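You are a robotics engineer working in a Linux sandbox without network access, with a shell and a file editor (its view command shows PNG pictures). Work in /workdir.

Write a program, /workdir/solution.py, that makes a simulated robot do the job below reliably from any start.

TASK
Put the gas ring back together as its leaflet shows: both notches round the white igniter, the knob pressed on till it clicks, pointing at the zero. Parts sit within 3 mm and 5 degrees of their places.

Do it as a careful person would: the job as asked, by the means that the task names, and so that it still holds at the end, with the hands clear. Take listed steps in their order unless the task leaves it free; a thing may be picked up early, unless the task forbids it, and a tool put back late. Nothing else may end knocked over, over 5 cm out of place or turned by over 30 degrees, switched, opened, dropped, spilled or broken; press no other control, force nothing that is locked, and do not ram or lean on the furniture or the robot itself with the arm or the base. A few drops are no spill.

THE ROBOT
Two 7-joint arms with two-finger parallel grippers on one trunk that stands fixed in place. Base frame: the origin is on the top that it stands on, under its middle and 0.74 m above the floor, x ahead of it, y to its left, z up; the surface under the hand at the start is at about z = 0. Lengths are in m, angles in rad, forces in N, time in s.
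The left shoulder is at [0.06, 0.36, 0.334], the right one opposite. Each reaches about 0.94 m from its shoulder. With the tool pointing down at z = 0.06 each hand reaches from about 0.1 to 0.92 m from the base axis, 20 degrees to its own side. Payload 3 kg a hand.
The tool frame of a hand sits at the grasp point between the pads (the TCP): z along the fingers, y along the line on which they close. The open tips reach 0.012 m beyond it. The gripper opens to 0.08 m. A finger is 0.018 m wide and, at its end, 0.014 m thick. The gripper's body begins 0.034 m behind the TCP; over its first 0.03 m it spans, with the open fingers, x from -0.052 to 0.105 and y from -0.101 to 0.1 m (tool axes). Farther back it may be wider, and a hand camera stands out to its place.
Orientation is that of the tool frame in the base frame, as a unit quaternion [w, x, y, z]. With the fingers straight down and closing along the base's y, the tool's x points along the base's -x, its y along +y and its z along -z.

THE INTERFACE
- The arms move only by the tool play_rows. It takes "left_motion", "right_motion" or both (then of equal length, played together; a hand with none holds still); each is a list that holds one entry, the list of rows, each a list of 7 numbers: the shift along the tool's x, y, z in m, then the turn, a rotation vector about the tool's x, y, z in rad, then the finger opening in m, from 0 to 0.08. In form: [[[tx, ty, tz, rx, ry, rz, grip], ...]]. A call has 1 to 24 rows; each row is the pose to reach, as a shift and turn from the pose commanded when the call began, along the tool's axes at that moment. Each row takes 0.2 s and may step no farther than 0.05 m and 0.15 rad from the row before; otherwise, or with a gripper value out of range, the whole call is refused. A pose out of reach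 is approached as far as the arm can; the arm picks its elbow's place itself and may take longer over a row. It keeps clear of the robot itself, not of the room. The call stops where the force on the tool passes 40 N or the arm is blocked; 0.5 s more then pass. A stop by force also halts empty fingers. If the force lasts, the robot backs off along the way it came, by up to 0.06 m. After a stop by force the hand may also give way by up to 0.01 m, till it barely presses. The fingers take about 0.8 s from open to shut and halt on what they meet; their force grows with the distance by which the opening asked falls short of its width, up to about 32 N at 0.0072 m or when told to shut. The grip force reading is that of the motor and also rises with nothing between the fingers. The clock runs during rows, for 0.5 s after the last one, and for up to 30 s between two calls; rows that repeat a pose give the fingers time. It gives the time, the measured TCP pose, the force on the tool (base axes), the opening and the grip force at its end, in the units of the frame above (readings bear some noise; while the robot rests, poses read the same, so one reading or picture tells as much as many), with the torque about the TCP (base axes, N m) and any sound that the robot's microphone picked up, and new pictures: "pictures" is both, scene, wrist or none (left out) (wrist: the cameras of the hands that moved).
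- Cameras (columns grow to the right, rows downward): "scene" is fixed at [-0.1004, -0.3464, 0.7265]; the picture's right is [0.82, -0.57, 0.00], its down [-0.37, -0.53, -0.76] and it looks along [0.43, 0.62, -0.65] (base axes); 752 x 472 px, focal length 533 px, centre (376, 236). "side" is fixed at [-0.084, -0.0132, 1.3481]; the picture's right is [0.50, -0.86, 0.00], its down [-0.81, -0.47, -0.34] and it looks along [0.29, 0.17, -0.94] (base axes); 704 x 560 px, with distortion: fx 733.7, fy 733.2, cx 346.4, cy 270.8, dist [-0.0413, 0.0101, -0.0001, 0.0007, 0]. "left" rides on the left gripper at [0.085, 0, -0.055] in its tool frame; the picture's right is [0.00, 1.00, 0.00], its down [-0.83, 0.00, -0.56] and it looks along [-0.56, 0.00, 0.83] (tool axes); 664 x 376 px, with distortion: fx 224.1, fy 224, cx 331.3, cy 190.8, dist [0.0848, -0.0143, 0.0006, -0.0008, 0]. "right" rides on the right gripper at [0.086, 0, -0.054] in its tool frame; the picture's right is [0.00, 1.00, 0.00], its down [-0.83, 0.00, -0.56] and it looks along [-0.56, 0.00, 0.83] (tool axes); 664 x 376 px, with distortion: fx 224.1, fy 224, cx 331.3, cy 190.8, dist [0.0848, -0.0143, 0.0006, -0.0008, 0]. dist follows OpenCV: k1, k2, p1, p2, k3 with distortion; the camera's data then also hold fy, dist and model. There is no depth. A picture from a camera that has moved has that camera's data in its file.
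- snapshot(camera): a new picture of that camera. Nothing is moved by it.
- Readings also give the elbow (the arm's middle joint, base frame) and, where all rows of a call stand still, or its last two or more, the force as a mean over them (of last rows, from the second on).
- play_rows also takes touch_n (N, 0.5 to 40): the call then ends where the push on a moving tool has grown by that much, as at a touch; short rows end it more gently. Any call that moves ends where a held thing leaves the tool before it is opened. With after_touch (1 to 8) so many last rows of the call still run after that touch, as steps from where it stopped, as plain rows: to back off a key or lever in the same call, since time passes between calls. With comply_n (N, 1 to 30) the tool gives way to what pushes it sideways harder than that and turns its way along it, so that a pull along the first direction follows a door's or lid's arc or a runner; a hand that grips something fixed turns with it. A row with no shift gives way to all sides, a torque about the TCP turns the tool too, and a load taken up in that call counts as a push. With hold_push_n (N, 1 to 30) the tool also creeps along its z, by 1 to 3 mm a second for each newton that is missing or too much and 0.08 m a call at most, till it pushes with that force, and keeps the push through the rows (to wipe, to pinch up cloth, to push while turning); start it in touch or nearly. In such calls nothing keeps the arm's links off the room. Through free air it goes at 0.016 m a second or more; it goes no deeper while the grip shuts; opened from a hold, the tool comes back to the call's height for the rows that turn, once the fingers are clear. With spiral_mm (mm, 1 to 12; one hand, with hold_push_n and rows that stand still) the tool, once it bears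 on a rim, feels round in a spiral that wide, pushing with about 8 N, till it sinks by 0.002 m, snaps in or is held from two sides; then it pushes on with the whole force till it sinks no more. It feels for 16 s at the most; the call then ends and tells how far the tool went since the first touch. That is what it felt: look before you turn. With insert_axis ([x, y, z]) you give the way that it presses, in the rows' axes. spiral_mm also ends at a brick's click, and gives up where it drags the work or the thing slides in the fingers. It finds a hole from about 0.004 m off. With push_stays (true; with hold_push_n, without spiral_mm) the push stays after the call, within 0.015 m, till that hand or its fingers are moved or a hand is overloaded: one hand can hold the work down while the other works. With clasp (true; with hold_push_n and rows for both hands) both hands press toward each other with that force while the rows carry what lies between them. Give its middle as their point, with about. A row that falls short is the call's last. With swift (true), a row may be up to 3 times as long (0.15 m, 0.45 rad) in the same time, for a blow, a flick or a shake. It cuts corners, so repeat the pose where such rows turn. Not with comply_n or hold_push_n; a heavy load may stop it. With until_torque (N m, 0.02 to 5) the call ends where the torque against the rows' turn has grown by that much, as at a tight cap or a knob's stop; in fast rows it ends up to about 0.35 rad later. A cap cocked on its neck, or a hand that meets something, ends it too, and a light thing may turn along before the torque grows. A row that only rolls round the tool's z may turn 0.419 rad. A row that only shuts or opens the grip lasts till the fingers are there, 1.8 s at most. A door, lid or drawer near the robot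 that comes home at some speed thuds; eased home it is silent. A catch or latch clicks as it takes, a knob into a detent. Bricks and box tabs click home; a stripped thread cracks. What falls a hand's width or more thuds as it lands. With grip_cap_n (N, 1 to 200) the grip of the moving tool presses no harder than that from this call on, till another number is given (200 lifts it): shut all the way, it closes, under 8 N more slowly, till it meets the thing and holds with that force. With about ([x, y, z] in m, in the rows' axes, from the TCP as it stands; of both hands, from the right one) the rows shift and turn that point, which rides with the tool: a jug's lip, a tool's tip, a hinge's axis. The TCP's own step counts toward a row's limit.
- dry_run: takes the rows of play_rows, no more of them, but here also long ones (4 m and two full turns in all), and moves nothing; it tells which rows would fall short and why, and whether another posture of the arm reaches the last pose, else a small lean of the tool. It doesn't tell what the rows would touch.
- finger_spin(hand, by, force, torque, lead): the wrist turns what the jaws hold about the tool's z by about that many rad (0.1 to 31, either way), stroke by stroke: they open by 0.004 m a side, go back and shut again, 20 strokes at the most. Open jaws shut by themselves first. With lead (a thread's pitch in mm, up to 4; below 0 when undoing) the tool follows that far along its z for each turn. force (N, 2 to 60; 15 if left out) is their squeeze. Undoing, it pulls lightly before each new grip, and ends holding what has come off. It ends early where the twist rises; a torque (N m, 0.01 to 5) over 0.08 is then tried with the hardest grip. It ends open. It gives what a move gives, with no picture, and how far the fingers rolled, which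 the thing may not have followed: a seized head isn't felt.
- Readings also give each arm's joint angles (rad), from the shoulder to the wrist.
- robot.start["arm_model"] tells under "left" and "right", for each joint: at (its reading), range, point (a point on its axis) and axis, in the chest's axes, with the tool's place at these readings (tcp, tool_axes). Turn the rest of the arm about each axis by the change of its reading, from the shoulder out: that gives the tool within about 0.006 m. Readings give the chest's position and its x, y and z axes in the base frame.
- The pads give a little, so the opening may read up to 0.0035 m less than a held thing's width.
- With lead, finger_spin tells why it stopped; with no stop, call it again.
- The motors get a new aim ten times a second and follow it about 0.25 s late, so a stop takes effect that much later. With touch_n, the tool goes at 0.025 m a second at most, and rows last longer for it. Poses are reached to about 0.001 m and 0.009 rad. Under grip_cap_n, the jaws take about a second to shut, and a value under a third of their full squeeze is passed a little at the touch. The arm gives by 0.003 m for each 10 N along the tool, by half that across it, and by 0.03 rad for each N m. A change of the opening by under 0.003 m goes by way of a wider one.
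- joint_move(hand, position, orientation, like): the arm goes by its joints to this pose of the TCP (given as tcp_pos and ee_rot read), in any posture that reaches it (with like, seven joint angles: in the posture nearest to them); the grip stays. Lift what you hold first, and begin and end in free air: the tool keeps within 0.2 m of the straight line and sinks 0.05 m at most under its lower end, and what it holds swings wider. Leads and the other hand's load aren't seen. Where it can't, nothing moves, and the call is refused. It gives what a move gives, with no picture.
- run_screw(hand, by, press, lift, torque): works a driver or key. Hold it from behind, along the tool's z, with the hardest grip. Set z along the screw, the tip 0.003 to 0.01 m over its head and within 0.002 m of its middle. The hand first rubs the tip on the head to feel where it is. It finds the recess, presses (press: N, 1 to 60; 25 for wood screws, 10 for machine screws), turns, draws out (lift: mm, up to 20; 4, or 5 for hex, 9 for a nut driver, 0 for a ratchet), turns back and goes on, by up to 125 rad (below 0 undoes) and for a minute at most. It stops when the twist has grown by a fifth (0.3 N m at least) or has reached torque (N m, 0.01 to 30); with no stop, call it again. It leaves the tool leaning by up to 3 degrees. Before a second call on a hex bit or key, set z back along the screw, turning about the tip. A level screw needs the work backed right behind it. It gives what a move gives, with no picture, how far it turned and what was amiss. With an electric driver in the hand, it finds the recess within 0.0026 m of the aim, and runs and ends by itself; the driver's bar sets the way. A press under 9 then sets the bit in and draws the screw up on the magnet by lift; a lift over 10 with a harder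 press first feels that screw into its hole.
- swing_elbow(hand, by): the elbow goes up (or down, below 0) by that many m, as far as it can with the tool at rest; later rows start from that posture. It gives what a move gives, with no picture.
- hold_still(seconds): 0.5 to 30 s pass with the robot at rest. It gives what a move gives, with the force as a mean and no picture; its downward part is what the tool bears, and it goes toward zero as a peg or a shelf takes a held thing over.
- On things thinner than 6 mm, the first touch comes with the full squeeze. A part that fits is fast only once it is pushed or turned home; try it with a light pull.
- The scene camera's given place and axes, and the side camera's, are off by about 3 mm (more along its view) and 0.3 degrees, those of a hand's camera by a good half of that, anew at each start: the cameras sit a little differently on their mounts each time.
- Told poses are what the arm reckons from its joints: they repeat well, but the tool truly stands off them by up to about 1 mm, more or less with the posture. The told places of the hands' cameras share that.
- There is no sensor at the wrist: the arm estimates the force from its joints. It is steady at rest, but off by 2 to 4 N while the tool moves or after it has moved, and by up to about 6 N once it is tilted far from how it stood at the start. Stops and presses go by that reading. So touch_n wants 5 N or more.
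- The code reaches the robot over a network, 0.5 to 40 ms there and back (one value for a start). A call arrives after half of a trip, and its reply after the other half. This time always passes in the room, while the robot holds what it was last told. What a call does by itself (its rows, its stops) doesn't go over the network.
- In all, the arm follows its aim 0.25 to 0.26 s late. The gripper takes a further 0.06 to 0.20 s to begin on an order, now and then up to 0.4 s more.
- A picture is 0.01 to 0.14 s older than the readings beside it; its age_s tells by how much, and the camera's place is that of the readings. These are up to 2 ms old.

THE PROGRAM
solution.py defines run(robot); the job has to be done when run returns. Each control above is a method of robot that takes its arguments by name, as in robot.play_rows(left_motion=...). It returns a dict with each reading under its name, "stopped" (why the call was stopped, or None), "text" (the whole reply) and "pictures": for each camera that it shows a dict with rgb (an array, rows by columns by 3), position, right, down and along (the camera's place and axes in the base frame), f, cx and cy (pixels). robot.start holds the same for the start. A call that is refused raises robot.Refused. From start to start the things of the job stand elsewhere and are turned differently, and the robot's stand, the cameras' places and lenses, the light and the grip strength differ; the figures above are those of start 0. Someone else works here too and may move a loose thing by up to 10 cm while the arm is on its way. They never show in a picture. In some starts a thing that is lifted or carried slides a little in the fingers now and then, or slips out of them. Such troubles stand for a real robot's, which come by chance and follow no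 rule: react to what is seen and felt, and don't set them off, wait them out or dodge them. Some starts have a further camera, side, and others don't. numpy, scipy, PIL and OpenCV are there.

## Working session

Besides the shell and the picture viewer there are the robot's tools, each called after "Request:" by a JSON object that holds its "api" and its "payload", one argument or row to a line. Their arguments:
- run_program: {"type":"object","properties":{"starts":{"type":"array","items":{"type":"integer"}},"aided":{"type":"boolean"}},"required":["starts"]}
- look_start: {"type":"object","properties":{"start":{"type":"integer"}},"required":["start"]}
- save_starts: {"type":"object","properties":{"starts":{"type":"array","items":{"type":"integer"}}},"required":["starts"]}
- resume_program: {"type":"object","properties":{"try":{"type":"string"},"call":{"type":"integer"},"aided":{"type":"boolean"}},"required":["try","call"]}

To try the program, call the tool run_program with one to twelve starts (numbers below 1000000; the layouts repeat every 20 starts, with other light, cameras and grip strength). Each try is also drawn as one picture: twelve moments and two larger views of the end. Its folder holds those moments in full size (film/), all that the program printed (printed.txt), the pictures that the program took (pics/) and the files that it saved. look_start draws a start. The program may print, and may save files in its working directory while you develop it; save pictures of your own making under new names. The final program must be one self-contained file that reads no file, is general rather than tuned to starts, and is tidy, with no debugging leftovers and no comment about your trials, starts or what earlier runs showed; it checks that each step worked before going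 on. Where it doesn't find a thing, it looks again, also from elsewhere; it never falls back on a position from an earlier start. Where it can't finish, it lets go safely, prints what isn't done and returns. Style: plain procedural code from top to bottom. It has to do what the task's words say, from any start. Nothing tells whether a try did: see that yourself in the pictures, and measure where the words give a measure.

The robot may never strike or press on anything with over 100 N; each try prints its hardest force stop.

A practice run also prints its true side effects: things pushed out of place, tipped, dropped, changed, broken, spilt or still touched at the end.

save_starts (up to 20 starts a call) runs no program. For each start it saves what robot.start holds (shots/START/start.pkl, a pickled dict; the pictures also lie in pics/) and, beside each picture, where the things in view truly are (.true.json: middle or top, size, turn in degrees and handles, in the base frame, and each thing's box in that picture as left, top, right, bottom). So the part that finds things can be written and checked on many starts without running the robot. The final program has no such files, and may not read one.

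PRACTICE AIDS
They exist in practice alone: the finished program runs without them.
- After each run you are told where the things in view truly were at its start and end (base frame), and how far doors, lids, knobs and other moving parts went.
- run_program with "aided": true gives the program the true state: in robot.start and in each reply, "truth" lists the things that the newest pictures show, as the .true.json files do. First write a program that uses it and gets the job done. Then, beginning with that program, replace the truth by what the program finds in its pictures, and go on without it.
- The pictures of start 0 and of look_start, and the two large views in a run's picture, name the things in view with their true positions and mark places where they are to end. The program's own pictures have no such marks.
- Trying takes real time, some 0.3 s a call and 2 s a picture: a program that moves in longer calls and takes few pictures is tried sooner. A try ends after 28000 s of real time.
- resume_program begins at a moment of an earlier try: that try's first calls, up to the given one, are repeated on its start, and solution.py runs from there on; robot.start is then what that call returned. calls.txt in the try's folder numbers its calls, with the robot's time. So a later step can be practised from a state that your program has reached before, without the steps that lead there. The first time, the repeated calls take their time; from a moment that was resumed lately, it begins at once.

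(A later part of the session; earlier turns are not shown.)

```bash
cd /workdir && python dev/sum.py 11
```

```text
===== 011_start0
pan  sto.85 sup.93 pan.86 sta.81 cap.98 cro.82 col.90 kno.92 | L c51 p0 yaw-60 $0.6 n5 e(-0.3 0.4 0.5 y-90 t0) go(-0.9 0.7 -0.1|-0.0 -0.2 -0.2) q0.84 
crown  | L c83 p20 yaw60 $4.5 SLIDE [-1.47 -0.04 1.06|0.10 0.52 0.10] n6 e(0.1 0.3 -0.1 y-90 t0) go(0.0 -0.1 0.6|-0.2 -0.1 0.1) q0.74 
cap  | L c115 p0 yaw-150 $2.1 n5 e(0.4 0.4 0.2 y-173 t0) go(-0.5 0.4 -0.1|0.0 0.0 -0.0) q0.87 
support  | L c145 p20 yaw-0 $3.0 <158 left the tool> CARRYFAIL (272.7 497.7 155.8 0.0 sup.89 SEARCH support True T([0.242, 0.492] y3.0 t0 z0.0) | L c172 p20 yaw-90 $2.5 SLIDE [0.30 0.03 0.38|-0.03 -3.84 -0.05] n5 e(0.5 -0.0 -0.6 y-90 t0) go(-0.6 0.2 -0.8|-0.1 -0.1 -0.1) q0.74 
star  | R c205 p0 yaw135 $2.7 <229 touch> n6 e(0.3 -0.1 0.0 y-180 t0) NOTHOME <242 touch> n5 e(-0.4 -0.1 -0.2 y-180 t0) NOTHOME SLIDE [-0.22 -0.11 0.73|-1.13 -0.09 0.08] <249 touch> n2 e(-0.7 0.3 -0.3 y180 t0) NOTHOME <262 touch> n5 e(0.1 -0.0 -0.5 y180 t0) NOTHOME SLIDE [-0.27 -0.14 -0.07|-0.84 2.29 -0.13] n3 e(-0.0 0.3 -0.8 y180 t0) go(0.8 0.6 -0.3|0.1 -0.1 -0.1) q0.75 
collar  | R c279 p0 yaw150 $4.8 <305 touch> n7 e(-0.3 -0.3 -0.4 y133 t0) NOTHOME n5 e(0.0 0.4 0.1 y133 t0) go(-0.4 1.1 -0.2|0.0 0.2 -0.2) q0.76 
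knob  | R c326 p10 yaw-15 $4.2 <349 snap> n5 e(-0.3 -0.3 -0.2 y-96 t4) go(-0.3 0.1 0.3|-3.5 0.1 -0.3) q0.47 
 <356 out of reach> 478 END cpu 51
===== 011_start1
pan  sto.80 sup.93 pan.67 sta.73 cap.92 cro.78 col.87 kno.87 | L c51 p0 yaw-15 $0.8 NOPICK pan.68 SEARCH pan True T([0.312, -0.279] y162.0 t0 z0.0) | L c70 p0 yaw15 $0.8 <92 touch> n5 e(0.3 -0.3 0.6 y-90 t0) go(0.7 -0.3 -0.3|1.0 -0.4 -0.0) q0.66 
crown  | R c102 p36 yaw30 $9.3 <126 touch> n5 e(-0.0 -0.1 0.1 y-90 t0) NOTHOME SLIDE [0.39 0.20 -1.07|0.14 10.64 -0.95] <137 touch> n4 e(0.1 -0.8 0.9 y-90 t1) go(0.7 -0.1 -0.5|-0.5 -0.2 -0.2) q0.74 
cap  | L c147 p0 yaw-90 $2.2 n5 e(0.1 0.3 -0.1 y110 t0) go(0.5 -0.2 -0.2|0.0 0.2 -0.1) q0.74 
support  | R c180 p0 yaw90 $0.6 n5 e(-0.0 0.3 -0.7 y90 t0) go(0.3 -0.4 -0.5|0.2 -0.0 0.0) q0.72 
star  | L c213 p10 yaw-135 $3.7 <216 out of reach> NOPICK | R c220 p-10 yaw135 $4.4 <244 touch> n6 e(-0.5 0.0 0.1 y180 t0) NOTHOME <251 touch> n2 e(-1.0 -0.1 -0.2 y-180 t0) NOTHOME <262 touch> n4 e(-0.2 -0.1 -0.1 y180 t0) NOTHOME <271 touch> n3 e(-0.8 0.1 -0.5 y180 t0) go(0.0 -0.8 0.0|-0.3 -0.1 0.1) q0.70 
collar  D23A D24B |PLAN collar None FAILED
 418 END cpu 47
===== 011_start2
pan  sto.67 sup.94 pan.70 sta.73 cap.87 cro.78 col.82 kno.93 D23A D23A D23A D23A D23A D23A D23A D23A D23A D24A D23A D23A D23A D23A D23A D23A D23A D23A D23A D23A D23A D23A D24A D23A D23A | L c77 p-20 yaw45 $8.0 WATCH lost 0.0012 LAID True | L c105 p10 yaw-75 $3.3 SLIDE [1.52 -0.04 0.05|1.99 -4.85 1.71] <128 touch> n5 e(0.3 -0.2 0.4 y-91 t0) NOTHOME SLIDE [-0.18 0.04 0.38|-0.38 5.67 0.69] n2 e(-0.4 -0.2 0.1 y-91 t0) go(0.3 -0.0 -0.0|0.4 -0.0 0.1) q0.78 
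crown  | L c143 p0 yaw30 $5.7 n5 e(0.1 0.7 0.1 y-90 t0) go(0.2 -0.3 -0.1|0.2 -0.1 -0.2) q0.79 
cap  | L c174 p0 yaw-90 $1.3 n5 e(-0.0 -0.6 0.3 y35 t1) go(0.4 -0.5 0.1|0.0 0.3 -0.0) q0.74 
support  | R c207 p0 yaw90 $0.6 n6 e(-0.4 0.3 0.1 y-180 t0) go(-0.2 -0.7 -0.6|0.0 -0.1 -0.0) q0.74 
star  | R c240 p0 yaw45 $1.4 <261 touch> n5 e(-0.5 0.3 0.0 y90 t0) go(-0.2 -0.5 0.4|0.1 -0.0 0.1) q0.67 
collar  | R c269 p10 yaw165 $5.0 <293 touch> n5 e(-0.5 -0.4 0.3 y-15 t0) go(0.4 0.8 0.2|0.0 0.1 -0.2) q0.79 
knob  | R c301 p0 yaw30 $0.8 <313 left the tool,thud> CARRYFAIL (608.4 -344.0 145. 0.0 kno.83 SEARCH knob True T([0.566, -0.255] y-83.0 t0 z0.0) | R c327 p43 yaw165 $9.4 RELAY <340 left the tool,thud> CARRYFAIL (564.7 -261.5 175. 0.0 LAID False kno.43 kno.44 kno.35 kno.37 kno.49 kno.54 kno.43 kno.52 kno.47 kno.35 kno.54 SEARCH knob False T([0.381, -0.166] y6.0 t85 z-0.009) FAILED
 <457 out of reach> <458 out of reach> 745 END cpu 81
===== 011_start5
pan  sto.76 sup.91 pan.86 sta.86 cap.89 cro.61 col.86 kno.90 | L c52 p0 yaw-75 $0.3 n5 e(0.2 -0.1 -0.2 y-90 t0) go(0.2 1.0 -0.3|-0.3 -0.2 -0.2) q0.79 
crown  | L c84 p10 yaw-30 $6.3 <107 touch> n5 e(-0.4 -0.0 0.4 y-90 t0) NOTHOME <114 touch> n2 e(0.1 -0.7 0.3 y-90 t1) go(0.3 0.3 0.2|-0.3 0.2 -0.1) q0.65 
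cap  | L c122 p10 yaw-15 $6.2 n5 e(-0.5 0.5 -0.4 y-162 t0) go(0.3 -0.1 0.0|-0.0 -0.0 -0.1) q0.92 
support  | L c151 p0 yaw-0 $1.5 n5 e(-0.8 0.3 -1.1 y90 t0) go(0.2 0.5 -0.7|0.1 -0.2 -0.0) q0.84 
star  | L c182 p10 yaw-45 $2.4 n5 e(-0.1 0.1 -0.1 y-180 t0) go(0.5 1.1 0.2|0.0 0.1 -0.1) q0.66 
collar  | R c213 p0 yaw180 $8.1 n5 e(-0.3 0.7 0.7 y134 t0) go(-0.7 0.9 -0.3|-0.0 0.1 -0.2) q0.79 
knob  | L c247 p0 yaw-45 $11.6 RELAY <263 touch> LAID True | R c273 p-10 yaw180 $7.9 <297 snap,touch> n5 e(0.8 0.2 -0.5 y-94 t0) go(-0.2 0.2 0.1|-1.1 -0.0 -0.1) q0.73 
 480 END cpu 57
===== 011_start10
pan  sto.89 sup.92 pan.80 sta.79 cap.94 cro.76 col.84 kno.93 D24A D24A D24A D24A D24A D24A | L c58 p-10 yaw-105 $2.6 n5 e(-0.3 -0.9 0.2 y-89 t0) go(-0.3 -0.2 -0.5|0.6 -0.0 0.0) q0.86 
crown  | L c88 p0 yaw-120 $5.6 n5 e(0.7 -0.2 0.2 y-90 t1) go(-0.1 -0.4 0.3|0.1 0.5 0.3) q0.88 
cap  | L c117 p0 yaw-120 $5.4 n5 e(-0.0 0.7 0.3 y25 t0) go(-0.2 -0.3 -0.0|0.0 0.3 0.1) q0.75 
support  | L c148 p0 yaw-90 $0.6 n6 e(-0.1 0.2 -0.3 y-90 t0) go(0.6 -0.0 -0.5|0.0 -0.0 -0.0) q0.87 
star  | R c181 p0 yaw135 $1.4 NOPICK sta.74 SEARCH star True T([0.326, -0.241] y-143.0 t0 z0.0) | L c202 p10 yaw-135 $2.7 n5 e(0.0 -0.2 -0.2 y180 t0) go(0.4 -0.1 0.3|-0.2 -0.1 0.0) q0.80 
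collar  |PLAN collar None FAILED
 325 END cpu 40
===== 011_start11
pan  sto.85 D21S sup.96 pan.59 sta.85 cap.93 cro.79 col.89 kno.94 | L c45 p20 yaw0 $2.4 SLIDE [0.03 0.25 0.05|-1.08 0.25 -0.17] n5 e(-0.3 0.3 0.3 y-90 t0) go(-0.3 -0.1 0.0|0.6 -0.2 -0.1) q0.77 
crown  | L c77 p0 yaw30 $9.1 <87 left the tool> CARRYFAIL (466.5 618.4 58.5| 0.0 cro.82 SEARCH crown True T([0.447, 0.634] y-75.0 t0 z0.0) | L c99 p0 yaw-150 $6.4 n5 e(0.3 0.3 -0.3 y-90 t1) go(0.2 0.6 -0.3|0.1 0.1 0.4) q0.85 
cap  | L c128 p0 yaw-30 $6.0 n5 e(-0.4 0.3 0.4 y-96 t0) go(0.6 0.3 0.2|0.0 0.1 -0.2) q0.81 
support  | L c157 p0 yaw0 $0.5 n5 e(0.4 0.0 -0.4 y90 t0) go(0.4 0.8 -0.8|-0.1 -0.0 -0.1) q0.87 
star  | L c188 p0 yaw-45 $2.0 <210 touch> n5 e(-0.0 0.3 0.0 y-180 t0) go(0.7 0.7 -0.1|-0.4 0.0 -0.2) q0.75 
collar  | L c218 p28 yaw30 $12.3 NOPICK | L c232 p28 yaw30 $12.4 SLIDE [-1.78 -0.22 -1.13|0.67 3.25 1.23] n5 e(0.2 0.4 1.3 y-102 t3) go(0.5 -0.4 0.4|0.0 0.2 0.2) q0.82 
knob  | L c262 p0 yaw105 $11.1 RELAY LAID True | L c285 p28 yaw30 $8.3 SLIDE [-1.36 -0.17 1.43|-0.24 3.97 0.99] <307 touch> n5 e(-0.7 1.1 -1.8 y-90 t2) NOTHOME <316 touch> <317 touch> <318 snap,touch> n2 e(-0.5 0.6 -2.2 y-90 t2) go(-0.1 0.1 0.1|-0.5 -0.0 -0.1) q0.71 
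 449 END cpu 60
```

```bash
cd /workdir && sed -n '/PLAN knob/,$p' runs/011_start0/log.txt | grep -v sight_stove | cut -c1-170 | grep -v "sight_load" ; sed -n '/LAID/,$p' runs/011_start5/log.txt | grep -E "close_in|pick|is_seated" | cut -c1-170
```

```text
  432 PLAN knob right call 326 pitch 10 r0.606 tw-115 yaw-25 -> r0.648 tw-130 yaw-15 cost 4.2 (242.9 259.5 66.4|-90.1 0.0 0.0) w36
  444   f266 close_in knob v128/1 q0.81 [-0.81 -0.18 0.03|-0.00 0.00 -0.88] (458.2 81.2 0.0|-100.9 0.0 -0.0) T([0.458, 0.081] y-100.0 t0 z0.0)
  444   f267 close_in knob v128/1 q0.81 [-0.03 -0.04 0.05|-0.00 0.00 -0.37] (458.1 81.2 0.1|-101.2 0.0 -0.0) T([0.458, 0.081] y-100.0 t0 z0.0)
  448   f268 close_in knob v129/1 q0.86 [-0.20 -0.17 0.07|-0.00 0.00 -0.99] (458.1 81.4 0.1|-101.8 0.0 -0.0) T([0.458, 0.081] y-100.0 t0 z0.0)
  448   f269 close_in knob v129/2 q0.85 [0.07 0.05 0.03|-0.01 0.00 -0.07] (458.1 81.4 0.0|-101.9 0.0 -0.0) T([0.458, 0.081] y-100.0 t0 z0.0)
  451   f270 close_in knob v130/1 q0.80 [-0.28 0.36 0.06|-0.01 -0.00 -0.77] (458.5 81.6 0.1|-102.6 -0.0 -0.0) T([0.458, 0.081] y-100.0 t0 z0.0)
  451   f271 close_in knob v130/3 q0.81 [0.11 -0.39 0.28|-0.01 0.01 -0.60] (458.1 81.6 0.3|-102.2 0.0 -0.0) T([0.458, 0.081] y-100.0 t0 z0.0)
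  453   f272 pick knob v131/1 q0.73 [-1.25 0.50 -0.05|-0.07 -0.11 -0.83] (458.8 82.7 0.2|-103.1 -0.1 -0.1) T([0.459, 0.082] y-101.0 t0 z0.0)
  453 PICK knob [0.26 -0.14 0.26|-0.01 -0.15 -0.97] 0.0351 32.0
  459  watch knob c340 (-0.9 -0.4 54.4|-0.8 1.7 -3.7)  ERR -0.6 0.3 -0.2 y-97 t1
  461  watch knob c342 (-0.4 0.4 34.2|-0.4 0.1 0.3)  ERR -0.4 0.4 0.6 y-97 t4
  462  watch knob c344 (-0.1 -0.3 23.7|-0.7 -0.2 -0.3)  ERR -0.1 -0.3 0.1 y-96 t4
  464  watch knob c346 (-0.2 -0.3 18.7|-0.3 -0.1 -0.3)  ERR -0.2 -0.3 0.1 y-96 t4
  465  watch knob c348 (-0.3 -0.4 17.4|-0.2 -0.1 -0.3)  ERR -0.3 -0.3 -0.2 y-96 t4
  465 CALL 349 play_rows right [-1.5, -2.2, 4.8] 0.0347 heard: snap
  468   f288 lower knob v137/1 q0.32 [0.35 -0.29 0.08|-0.05 0.15 -1.05]  
  468 LOWER knob True T([0.243, 0.26] y-96.0 t2 z0.066)
  472   f290 is_seated knob v139/2 q0.47 [-0.27 0.14 0.26|-0.33 0.16 -3.51] T([0.243, 0.26] y-96.0 t0 z0.067)
  472 LETGO knob True (-0.3 0.1 0.3|-3.5 0.1 -0.3)
  472 DONE knob True
  472 CALL 356 play_rows right [0.0, 0.0, -2.1] 0.0796 right hand out of reach, approached as far as the arm can: row 2 (row 2: the arm would meet the other arm; short by
  478 END cpu 51
  435   f181 close_in knob v102/1 q0.88 [-0.18 -0.53 0.05|0.01 0.00 1.46] (240.9 78.6 0.0|-43.5 0.0 0.0) T([0.24, 0.079] y-45.0 t0 z0.0)
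  435   f182 close_in knob v102/1 q0.89 [-0.01 0.01 -0.00|0.00 -0.00 -0.08] (240.9 78.6 -0.0|-42.6 -0.0 0.0) T([0.24, 0.079] y-45.0 t0 z0.0)
  439   f183 close_in knob v103/1 q0.93 [0.13 0.16 -0.16|0.00 0.00 0.87] (241.1 78.6 -0.2|-41.7 0.0 0.0) T([0.24, 0.079] y-45.0 t0 z0.0)
  439   f184 close_in knob v103/2 q0.93 [-0.05 -0.18 -0.27|0.00 -0.00 -0.82] (241.0 78.5 -0.3|-41.5 -0.0 0.0) T([0.24, 0.079] y-45.0 t0 z0.0)
  442   f185 close_in knob v104/1 q0.86 [-0.07 -0.09 -0.27|0.01 0.00 0.26] (241.0 78.6 -0.3|-40.4 0.0 0.0) T([0.24, 0.079] y-45.0 t0 z0.0)
  442   f186 close_in knob v104/3 q0.92 [0.01 -0.11 -0.31|0.01 0.00 -0.77] (241.0 78.5 -0.3|-41.2 0.0 0.0) T([0.24, 0.079] y-45.0 t0 z0.0)
  444   f187 pick knob v105/1 q0.79 [0.64 -0.19 0.04|0.01 0.16 0.89] (241.3 78.0 -0.3|-40.3 0.2 0.0) T([0.241, 0.079] y-45.0 t0 z0.0)
  464   f205 is_seated knob v113/2 q0.73 [-0.18 0.24 0.08|-0.14 -0.02 -1.12] T([0.243, 0.36] y-94.0 t0 z0.067)
```

```bash
cd /workdir && ls && wc -l src/* dev/* && cat src/a_geometry.py
```

```text
dev
pics
runs
shots
solution.py
src
start0
v
   265 src/a_geometry.py
   412 src/b_vision.py
   217 src/c_motion.py
   508 src/d_job.py
    90 dev/ba.py
    75 dev/base.py
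     4 dev/build.sh
    23 dev/e1.py
    74 dev/e2.py
    62 dev/e3.py
    30 dev/e4.py
    64 dev/e5.py
    38 dev/e6.py
    28 dev/geo.py
    45 dev/h1.py
    65 dev/h2.py
    88 dev/hooks.py
    19 dev/ik.py
    16 dev/lay.py
    11 dev/lay2.py
    17 dev/lg.py
    81 dev/m1.py
    34 dev/m2.py
     5 dev/m3.py
    90 dev/meas.py
    17 dev/mont.py
    13 dev/mos.py
    18 dev/ov.py
    16 dev/show.py
    34 dev/stove.pkl
    25 dev/sum.py
     7 dev/t.py
    29 dev/t1.py
    18 dev/t2.py
    23 dev/t3.py
    18 dev/t4.py
     8 dev/t5.py
    14 dev/t6.py
    19 dev/t7.py
    22 dev/t8.py
  2642 total
"""Put a gas ring back together in the order that its leaflet shows.

The hand cameras survey the table and find every thing by fitting its shape to the edges in
their pictures. Each part is picked up, lined up by sight over its seat, lowered by touch and
looked at again once it is let go. Poses are 4 x 4 matrices in the base frame, in metres.
"""
import functools
import itertools

import cv2
import numpy as np
from numpy.linalg import inv, norm
from scipy.ndimage import maximum_filter1d
from scipy.signal import fftconvolve
from scipy.spatial.transform import Rotation

MM = 0.001
DEG = np.pi / 180


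# ---------------------------------------------------------------- geometry

def frame(x=0.0, y=0.0, z=0.0, yaw=0.0, pitch=0.0, roll=0.0):
    pose = np.eye(4)
    pose[:3, :3] = Rotation.from_euler('ZYX', [yaw, pitch, roll]).as_matrix()
    pose[:3, 3] = x, y, z
    return pose


def pose_of_step(step):
    """The pose for a shift and a rotation vector, given as six numbers."""
    pose = frame(*step[:3])
    pose[:3, :3] = Rotation.from_rotvec(step[3:]).as_matrix()
    return pose


def step_between(first, second):
    """The shift and rotation vector from one pose to another, in the axes of the first."""
    change = inv(first) @ second
    return np.r_[change[:3, 3], Rotation.from_matrix(change[:3, :3]).as_rotvec()]


def apply(pose, points):
    return points @ pose[:3, :3].T + pose[:3, 3]


def raised(pose, height):
    return frame(z=height) @ pose


def wrapped(angle, period=2 * np.pi):
    return (angle + period / 2) % period - period / 2


def unit(vectors):
    return vectors / (norm(vectors, axis=-1, keepdims=True) + 1e-12)


def block(x0, x1, y0, y1, z0, z1, turn=0):
    """A box in mm, turned about z by so many degrees: (kind, place, low, high)."""
    return 'block', frame(yaw=turn * DEG), np.array([x0, y0, z0]) * MM, np.array([x1, y1, z1]) * MM


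def tube(inner, outer, z0, z1, x=0, y=0, notch=0):
    """An upright tube in mm, cut away for so many degrees to both sides of its x axis.

    Its bounds are those of the radius, of the angle from the x axis and of the height.
    """
    low = np.array([inner * MM if inner else -1, notch * DEG if notch else -1, z0 * MM])
    return 'tube', frame(x * MM, y * MM), low, np.array([outer * MM, 4, z1 * MM])


def inside(solids, points):
    found = np.zeros(points.shape[:-1], bool)
    for kind, place, low, high in solids:
        local = apply(inv(place), points)
        if kind == 'tube':
            flat = local[..., 0] + 1j * local[..., 1]
            local = np.stack([abs(flat), abs(np.angle(flat)), local[..., 2]], -1)
        found |= ((local >= low) & (local <= high)).all(-1)
    return found


def blocked(solids, eye, rays, grow=0.0):
    """Which of the lines from eye to eye + ray meet a solid; notches count as filled."""
    found = np.zeros(len(rays), bool)
    for kind, place, low, high in solids:
        start = apply(inv(place), eye)
        way = rays @ place[:3, :3] + 1e-12
        one, other = (low - grow - start) / way, (high + grow - start) / way
        enter, leave = np.minimum(one, other).clip(0), np.maximum(one, other).clip(None, 1)
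        if kind == 'block':
            found |= enter.max(1) < leave.min(1)
            continue
        speed = (way[:, :2] ** 2).sum(1)
        nearest = -way[:, :2] @ start[:2] / speed
        miss = start[:2] @ start[:2] - nearest ** 2 * speed
        outer, inner = (np.sqrt((max(radius, 0) ** 2 - miss).clip(0) / speed)
                        for radius in (high[0] + grow, low[0] - grow))
        enter = np.maximum(enter[:, 2], nearest - outer)
        leave = np.minimum(leave[:, 2], nearest + outer)
        found |= (enter < leave) & ((enter < nearest - inner) | (leave > nearest + inner))
    return found


# ---------------------------------------------------------------- shapes

# An edge sample is a row of seven: its point, its direction and how it shows in a picture.
CREASE, OUTLINE, DARK_LINE, BRIGHT_LINE = range(4)
NO_SAMPLES = np.zeros((0, 7))


def line_samples(start, end, look, spacing=2.5 * MM):
    start, end = np.array(start), np.array(end)
    count = int(np.clip(norm(end - start) / spacing, 2, 48))
    return np.array([[*(start + (end - start) * (i + 0.5) / count), *unit(end - start), look]
                     for i in range(count)])


def arc_samples(radius, z, start, end, look):
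    count = int(np.clip(abs(end - start) * radius / (2 * MM), 5, 100))
    angles = start + (end - start) * (np.arange(count) + 0.5) / count
    sense = np.sign(end - start)
    return np.array([[radius * c, radius * s, z, -s * sense, c * sense, 0, look]
                     for c, s in zip(np.cos(angles), np.sin(angles))])


def moved_samples(pose, samples):
    return np.c_[apply(pose, samples[:, :3]), samples[:, 3:6] @ pose[:3, :3].T, samples[:, 6]]


def edges_of(solids, look):
    """Samples on the edges of the joined solids; level ones have the material on their left."""
    found = []
    for kind, place, (a0, b0, z0), (a1, b1, z1) in solids:
        pieces = []
        if kind == 'block':
            corners = [(a0, b0), (a1, b0), (a1, b1), (a0, b1)]
            sides = list(zip(corners, corners[1:] + corners[:1]))
            pieces += [line_samples([*c, z0], [*c, z1], look) for c in corners]
        else:
            cut = max(b0, 0)
            left, right = np.array([[np.cos(cut), np.sin(cut)], [np.cos(cut), -np.sin(cut)]])
            sides = [(a0 * left, a1 * left), (a1 * right, a0 * right)] if cut else []
            pieces += [arc_samples(a1, z, cut, 2 * np.pi - cut, look) for z in (z0, z1)]
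            pieces += [arc_samples(a0, z, 2 * np.pi - cut, cut, look) for z in (z0, z1) if a0 > 0]
        pieces += [line_samples([*p, z], [*q, z], look) for p, q in sides for z in (z0, z1)]
        found.append(moved_samples(place, np.vstack(pieces)))
    samples = np.vstack(found)
    upright = abs(samples[:, 5:6]) > 0.5
    u = np.where(upright, [1, 0, 0], [0, 0, 1])
    v = np.cross(samples[:, 3:6], u)
    filled = sum(inside(solids, samples[:, :3] + 0.2 * MM * (i * u + j * v)).astype(int)
                 for i in (-1, 1) for j in (-1, 1))
    return samples[filled % 2 == 1]


def make_shape(solids, edges, face, symmetry, tint=None, marks=NO_SAMPLES, mouth=NO_SAMPLES,
               plain=()):
    """face: height in mm of the edges to search for. symmetry: the turn in degrees that changes
    nothing, 0 for any. tint: the mix of colour channels that is lower on the thing than round
    it. marks: the samples that tell how a round thing is turned. mouth: where its notch breaks an
    edge. plain: the radii in mm at which its top shows no edge.
    """
    outline = edges[abs(edges[:, 2] - face * MM) < 0.01 * MM]
    radius, top = norm(edges[:, :2], axis=1).max(), edges[:, 2].max()
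    rings = [arc_samples(r * MM, top, 0, 2 * np.pi, CREASE) for r in plain]
    spots = np.mgrid[-radius:radius:1.5 * MM, -radius:radius:1.5 * MM, :1].reshape(3, -1).T
    layers = [spots + [0, 0, z - 0.01 * MM] for z in {solid[3][2] for solid in solids}]
    return {'solids': solids, 'edges': np.vstack([edges, marks]), 'outline': outline,
            'marks': marks, 'mouth': mouth, 'plain': np.vstack([NO_SAMPLES] + rings),
            'cover': np.vstack([layer[inside(solids, layer)] for layer in layers]),
            'face': face * MM, 'symmetry': symmetry * DEG, 'tint': tint, 'radius': radius,
            'top': top}


def build_shapes():
    """Each part stands on z = 0 and is turned as it will be on the stove, whose origin is under
    the burner, with x toward the igniter and y away from the knob.
    """
    quarters = (0, 90, 180, 270)
    dark, blue, red = np.array([[1 / 3, 1 / 3, 1 / 3], [1, 0, -1], [-1, 1, 0]], np.float32)

    body = [block(-99, 99, -147.1, 95.1, 10.3, 55.6), block(-97.9, 97.9, -145.9, 93.9, 55.6, 57)]
    fittings = [tube(15.2, 20.8, 58, 73.6), tube(0, 2, 58, 82.4, x=28),
                tube(0, 8.8, 58, 64, y=-119), tube(0, 2.8, 64, 79.3, y=-119)]
    fittings += [tube(0, 7.95, 58.5, 63.5, x, y) for x in (-78, 78) for y in (-78, 78)]
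    stove_edges = np.vstack([edges_of(body, OUTLINE), edges_of(fittings, CREASE)])

    pan = [tube(22.3, 33.1, 0, 3, notch=11.3), tube(33.1, 60.1, 0, 3), tube(60.1, 62.4, 0, 13.1)]
    pan_edges = edges_of(pan, CREASE)
    pan_notch = abs(norm(pan_edges[:, :2], axis=1) - 29 * MM) < 6 * MM
    pan_mouth = arc_samples(22.3 * MM, 3 * MM, -8 * DEG, 8 * DEG, CREASE)

    crown = [tube(11.4, 14.1, 0, 10.4), tube(11.4, 22.8, 10.4, 22),
             tube(22.8, 28.6, 10.4, 22, notch=11.2)]
    crown_edges = edges_of(crown, CREASE)
    crown_notch = abs(norm(crown_edges[:, :2], axis=1) - 25.2 * MM) < 3 * MM
    crown_mouth = arc_samples(28.5 * MM, 22 * MM, -8 * DEG, 8 * DEG, CREASE)
    slot = line_samples([26.2 * MM, 0, 22 * MM], [28.6 * MM, 0, 22 * MM], DARK_LINE)
    slots = np.vstack([moved_samples(frame(yaw=a * DEG), slot) for a in range(20, 345, 12)])

    cap = [tube(0, 9.1, 0, 7.8), tube(0, 28.85, 7.8, 12.2), tube(0, 19, 12.2, 13.9)]

    support = [tube(0, 3, 0, 8.7, x, y) for x in (-78, 78) for y in (-78, 78)]
    star = [tube(18.4, 24.5, 8, 11.8)]
    for turn in quarters:
        support += [block(74.55, 81.4, -81.4, 81.4, 8.7, 16.5, turn),
                    block(75, 81.1, -3, 3, 16.5, 41.5, turn),
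                    block(34, 81.1, -3, 3, 41.5, 50.1, turn)]
        star += [block(20, 52, -6.8, 6.8, 8, 11.8, turn), block(40.3, 52, 4.3, 6.8, 0, 8, turn),
                 block(40.3, 52, -6.8, -4.3, 0, 8, turn)]

    collar = [tube(10.3, 20.4, 0, 8.2)]

    knob = [tube(0, 17.75, 0.4, 20.7), tube(0, 16.6, 20.7, 22)]
    pointer = line_samples([-4 * MM, 0, 22 * MM], [-15.5 * MM, 0, 22 * MM], BRIGHT_LINE, 0.6 * MM)

    return {
        'stove': make_shape(body + fittings, stove_edges, 55.6, 360, blue),
        'pan': make_shape(pan, pan_edges[~pan_notch], 13.1, 360,
                          marks=pan_edges[pan_notch], mouth=pan_mouth),
        'crown': make_shape(crown, crown_edges[~crown_notch], 22, 360,
                            marks=np.vstack([crown_edges[crown_notch], slots]), mouth=crown_mouth,
                            plain=(15, 17, 19)),
        'cap': make_shape(cap, edges_of(cap, OUTLINE), 12.2, 0, dark, plain=(10, 12, 14, 16)),
        'support': make_shape(support, edges_of(support, OUTLINE), 16.5, 90, dark),
        'star': make_shape(star, edges_of(star, CREASE), 11.8, 90),
        'collar': make_shape(collar, edges_of(collar, CREASE), 8.2, 0, red),
        'knob': make_shape(knob, edges_of(knob, OUTLINE), 20.7, 360, dark, pointer),
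    }


SHAPES = build_shapes()


def finger_solids(width):
    """The fingers at this opening and the underside of the gripper's body, in the tool frame."""
    half = width / 2 / MM
    solids = [block(-19, 19, -104, 104, -70, -35)]
    for turn in (0, 180):
        solids += [block(-9, 9, half, half + 14, -7, 12, turn),
                   block(-10, 10, half + 5, half + 20, -15, -6, turn),
                   block(-10, 10, half + 9, half + 25, -23, -14, turn),
                   block(-11, 11, half + 7, half + 27, -40, -22, turn)]
    return solids


@functools.lru_cache
def hand_points(*widths):
    """Points all over the hand and wrist in the tool frame, with the fingers at these openings."""
    solids = [block(-22, 22, -103, 103, -70, -33), block(-32, 32, -105, 105, -120, -70),
              block(-56, -26, -20, 20, -86, -45), block(73, 115, -22, 22, -88, -49),
              block(30, 80, -22, 22, -100, -70), block(-48, 48, -97, 97, -160, -112),
              block(-58, 58, -58, 58, -270, -160)]
    solids += [solid for width in widths for solid in finger_solids(width)[1:]]
    found = []
    for _, place, low, high in solids:
        spacing = 7 * MM if high[2] > -0.1 else 20 * MM
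        steps = [np.linspace(a, b, int((b - a) / spacing) + 2) for a, b in zip(low, high)]
        points = np.array(list(itertools.product(*steps)))
        found.append(apply(place, points[((points == low) | (points == high)).any(1)]))
    return np.vstack(found)
```

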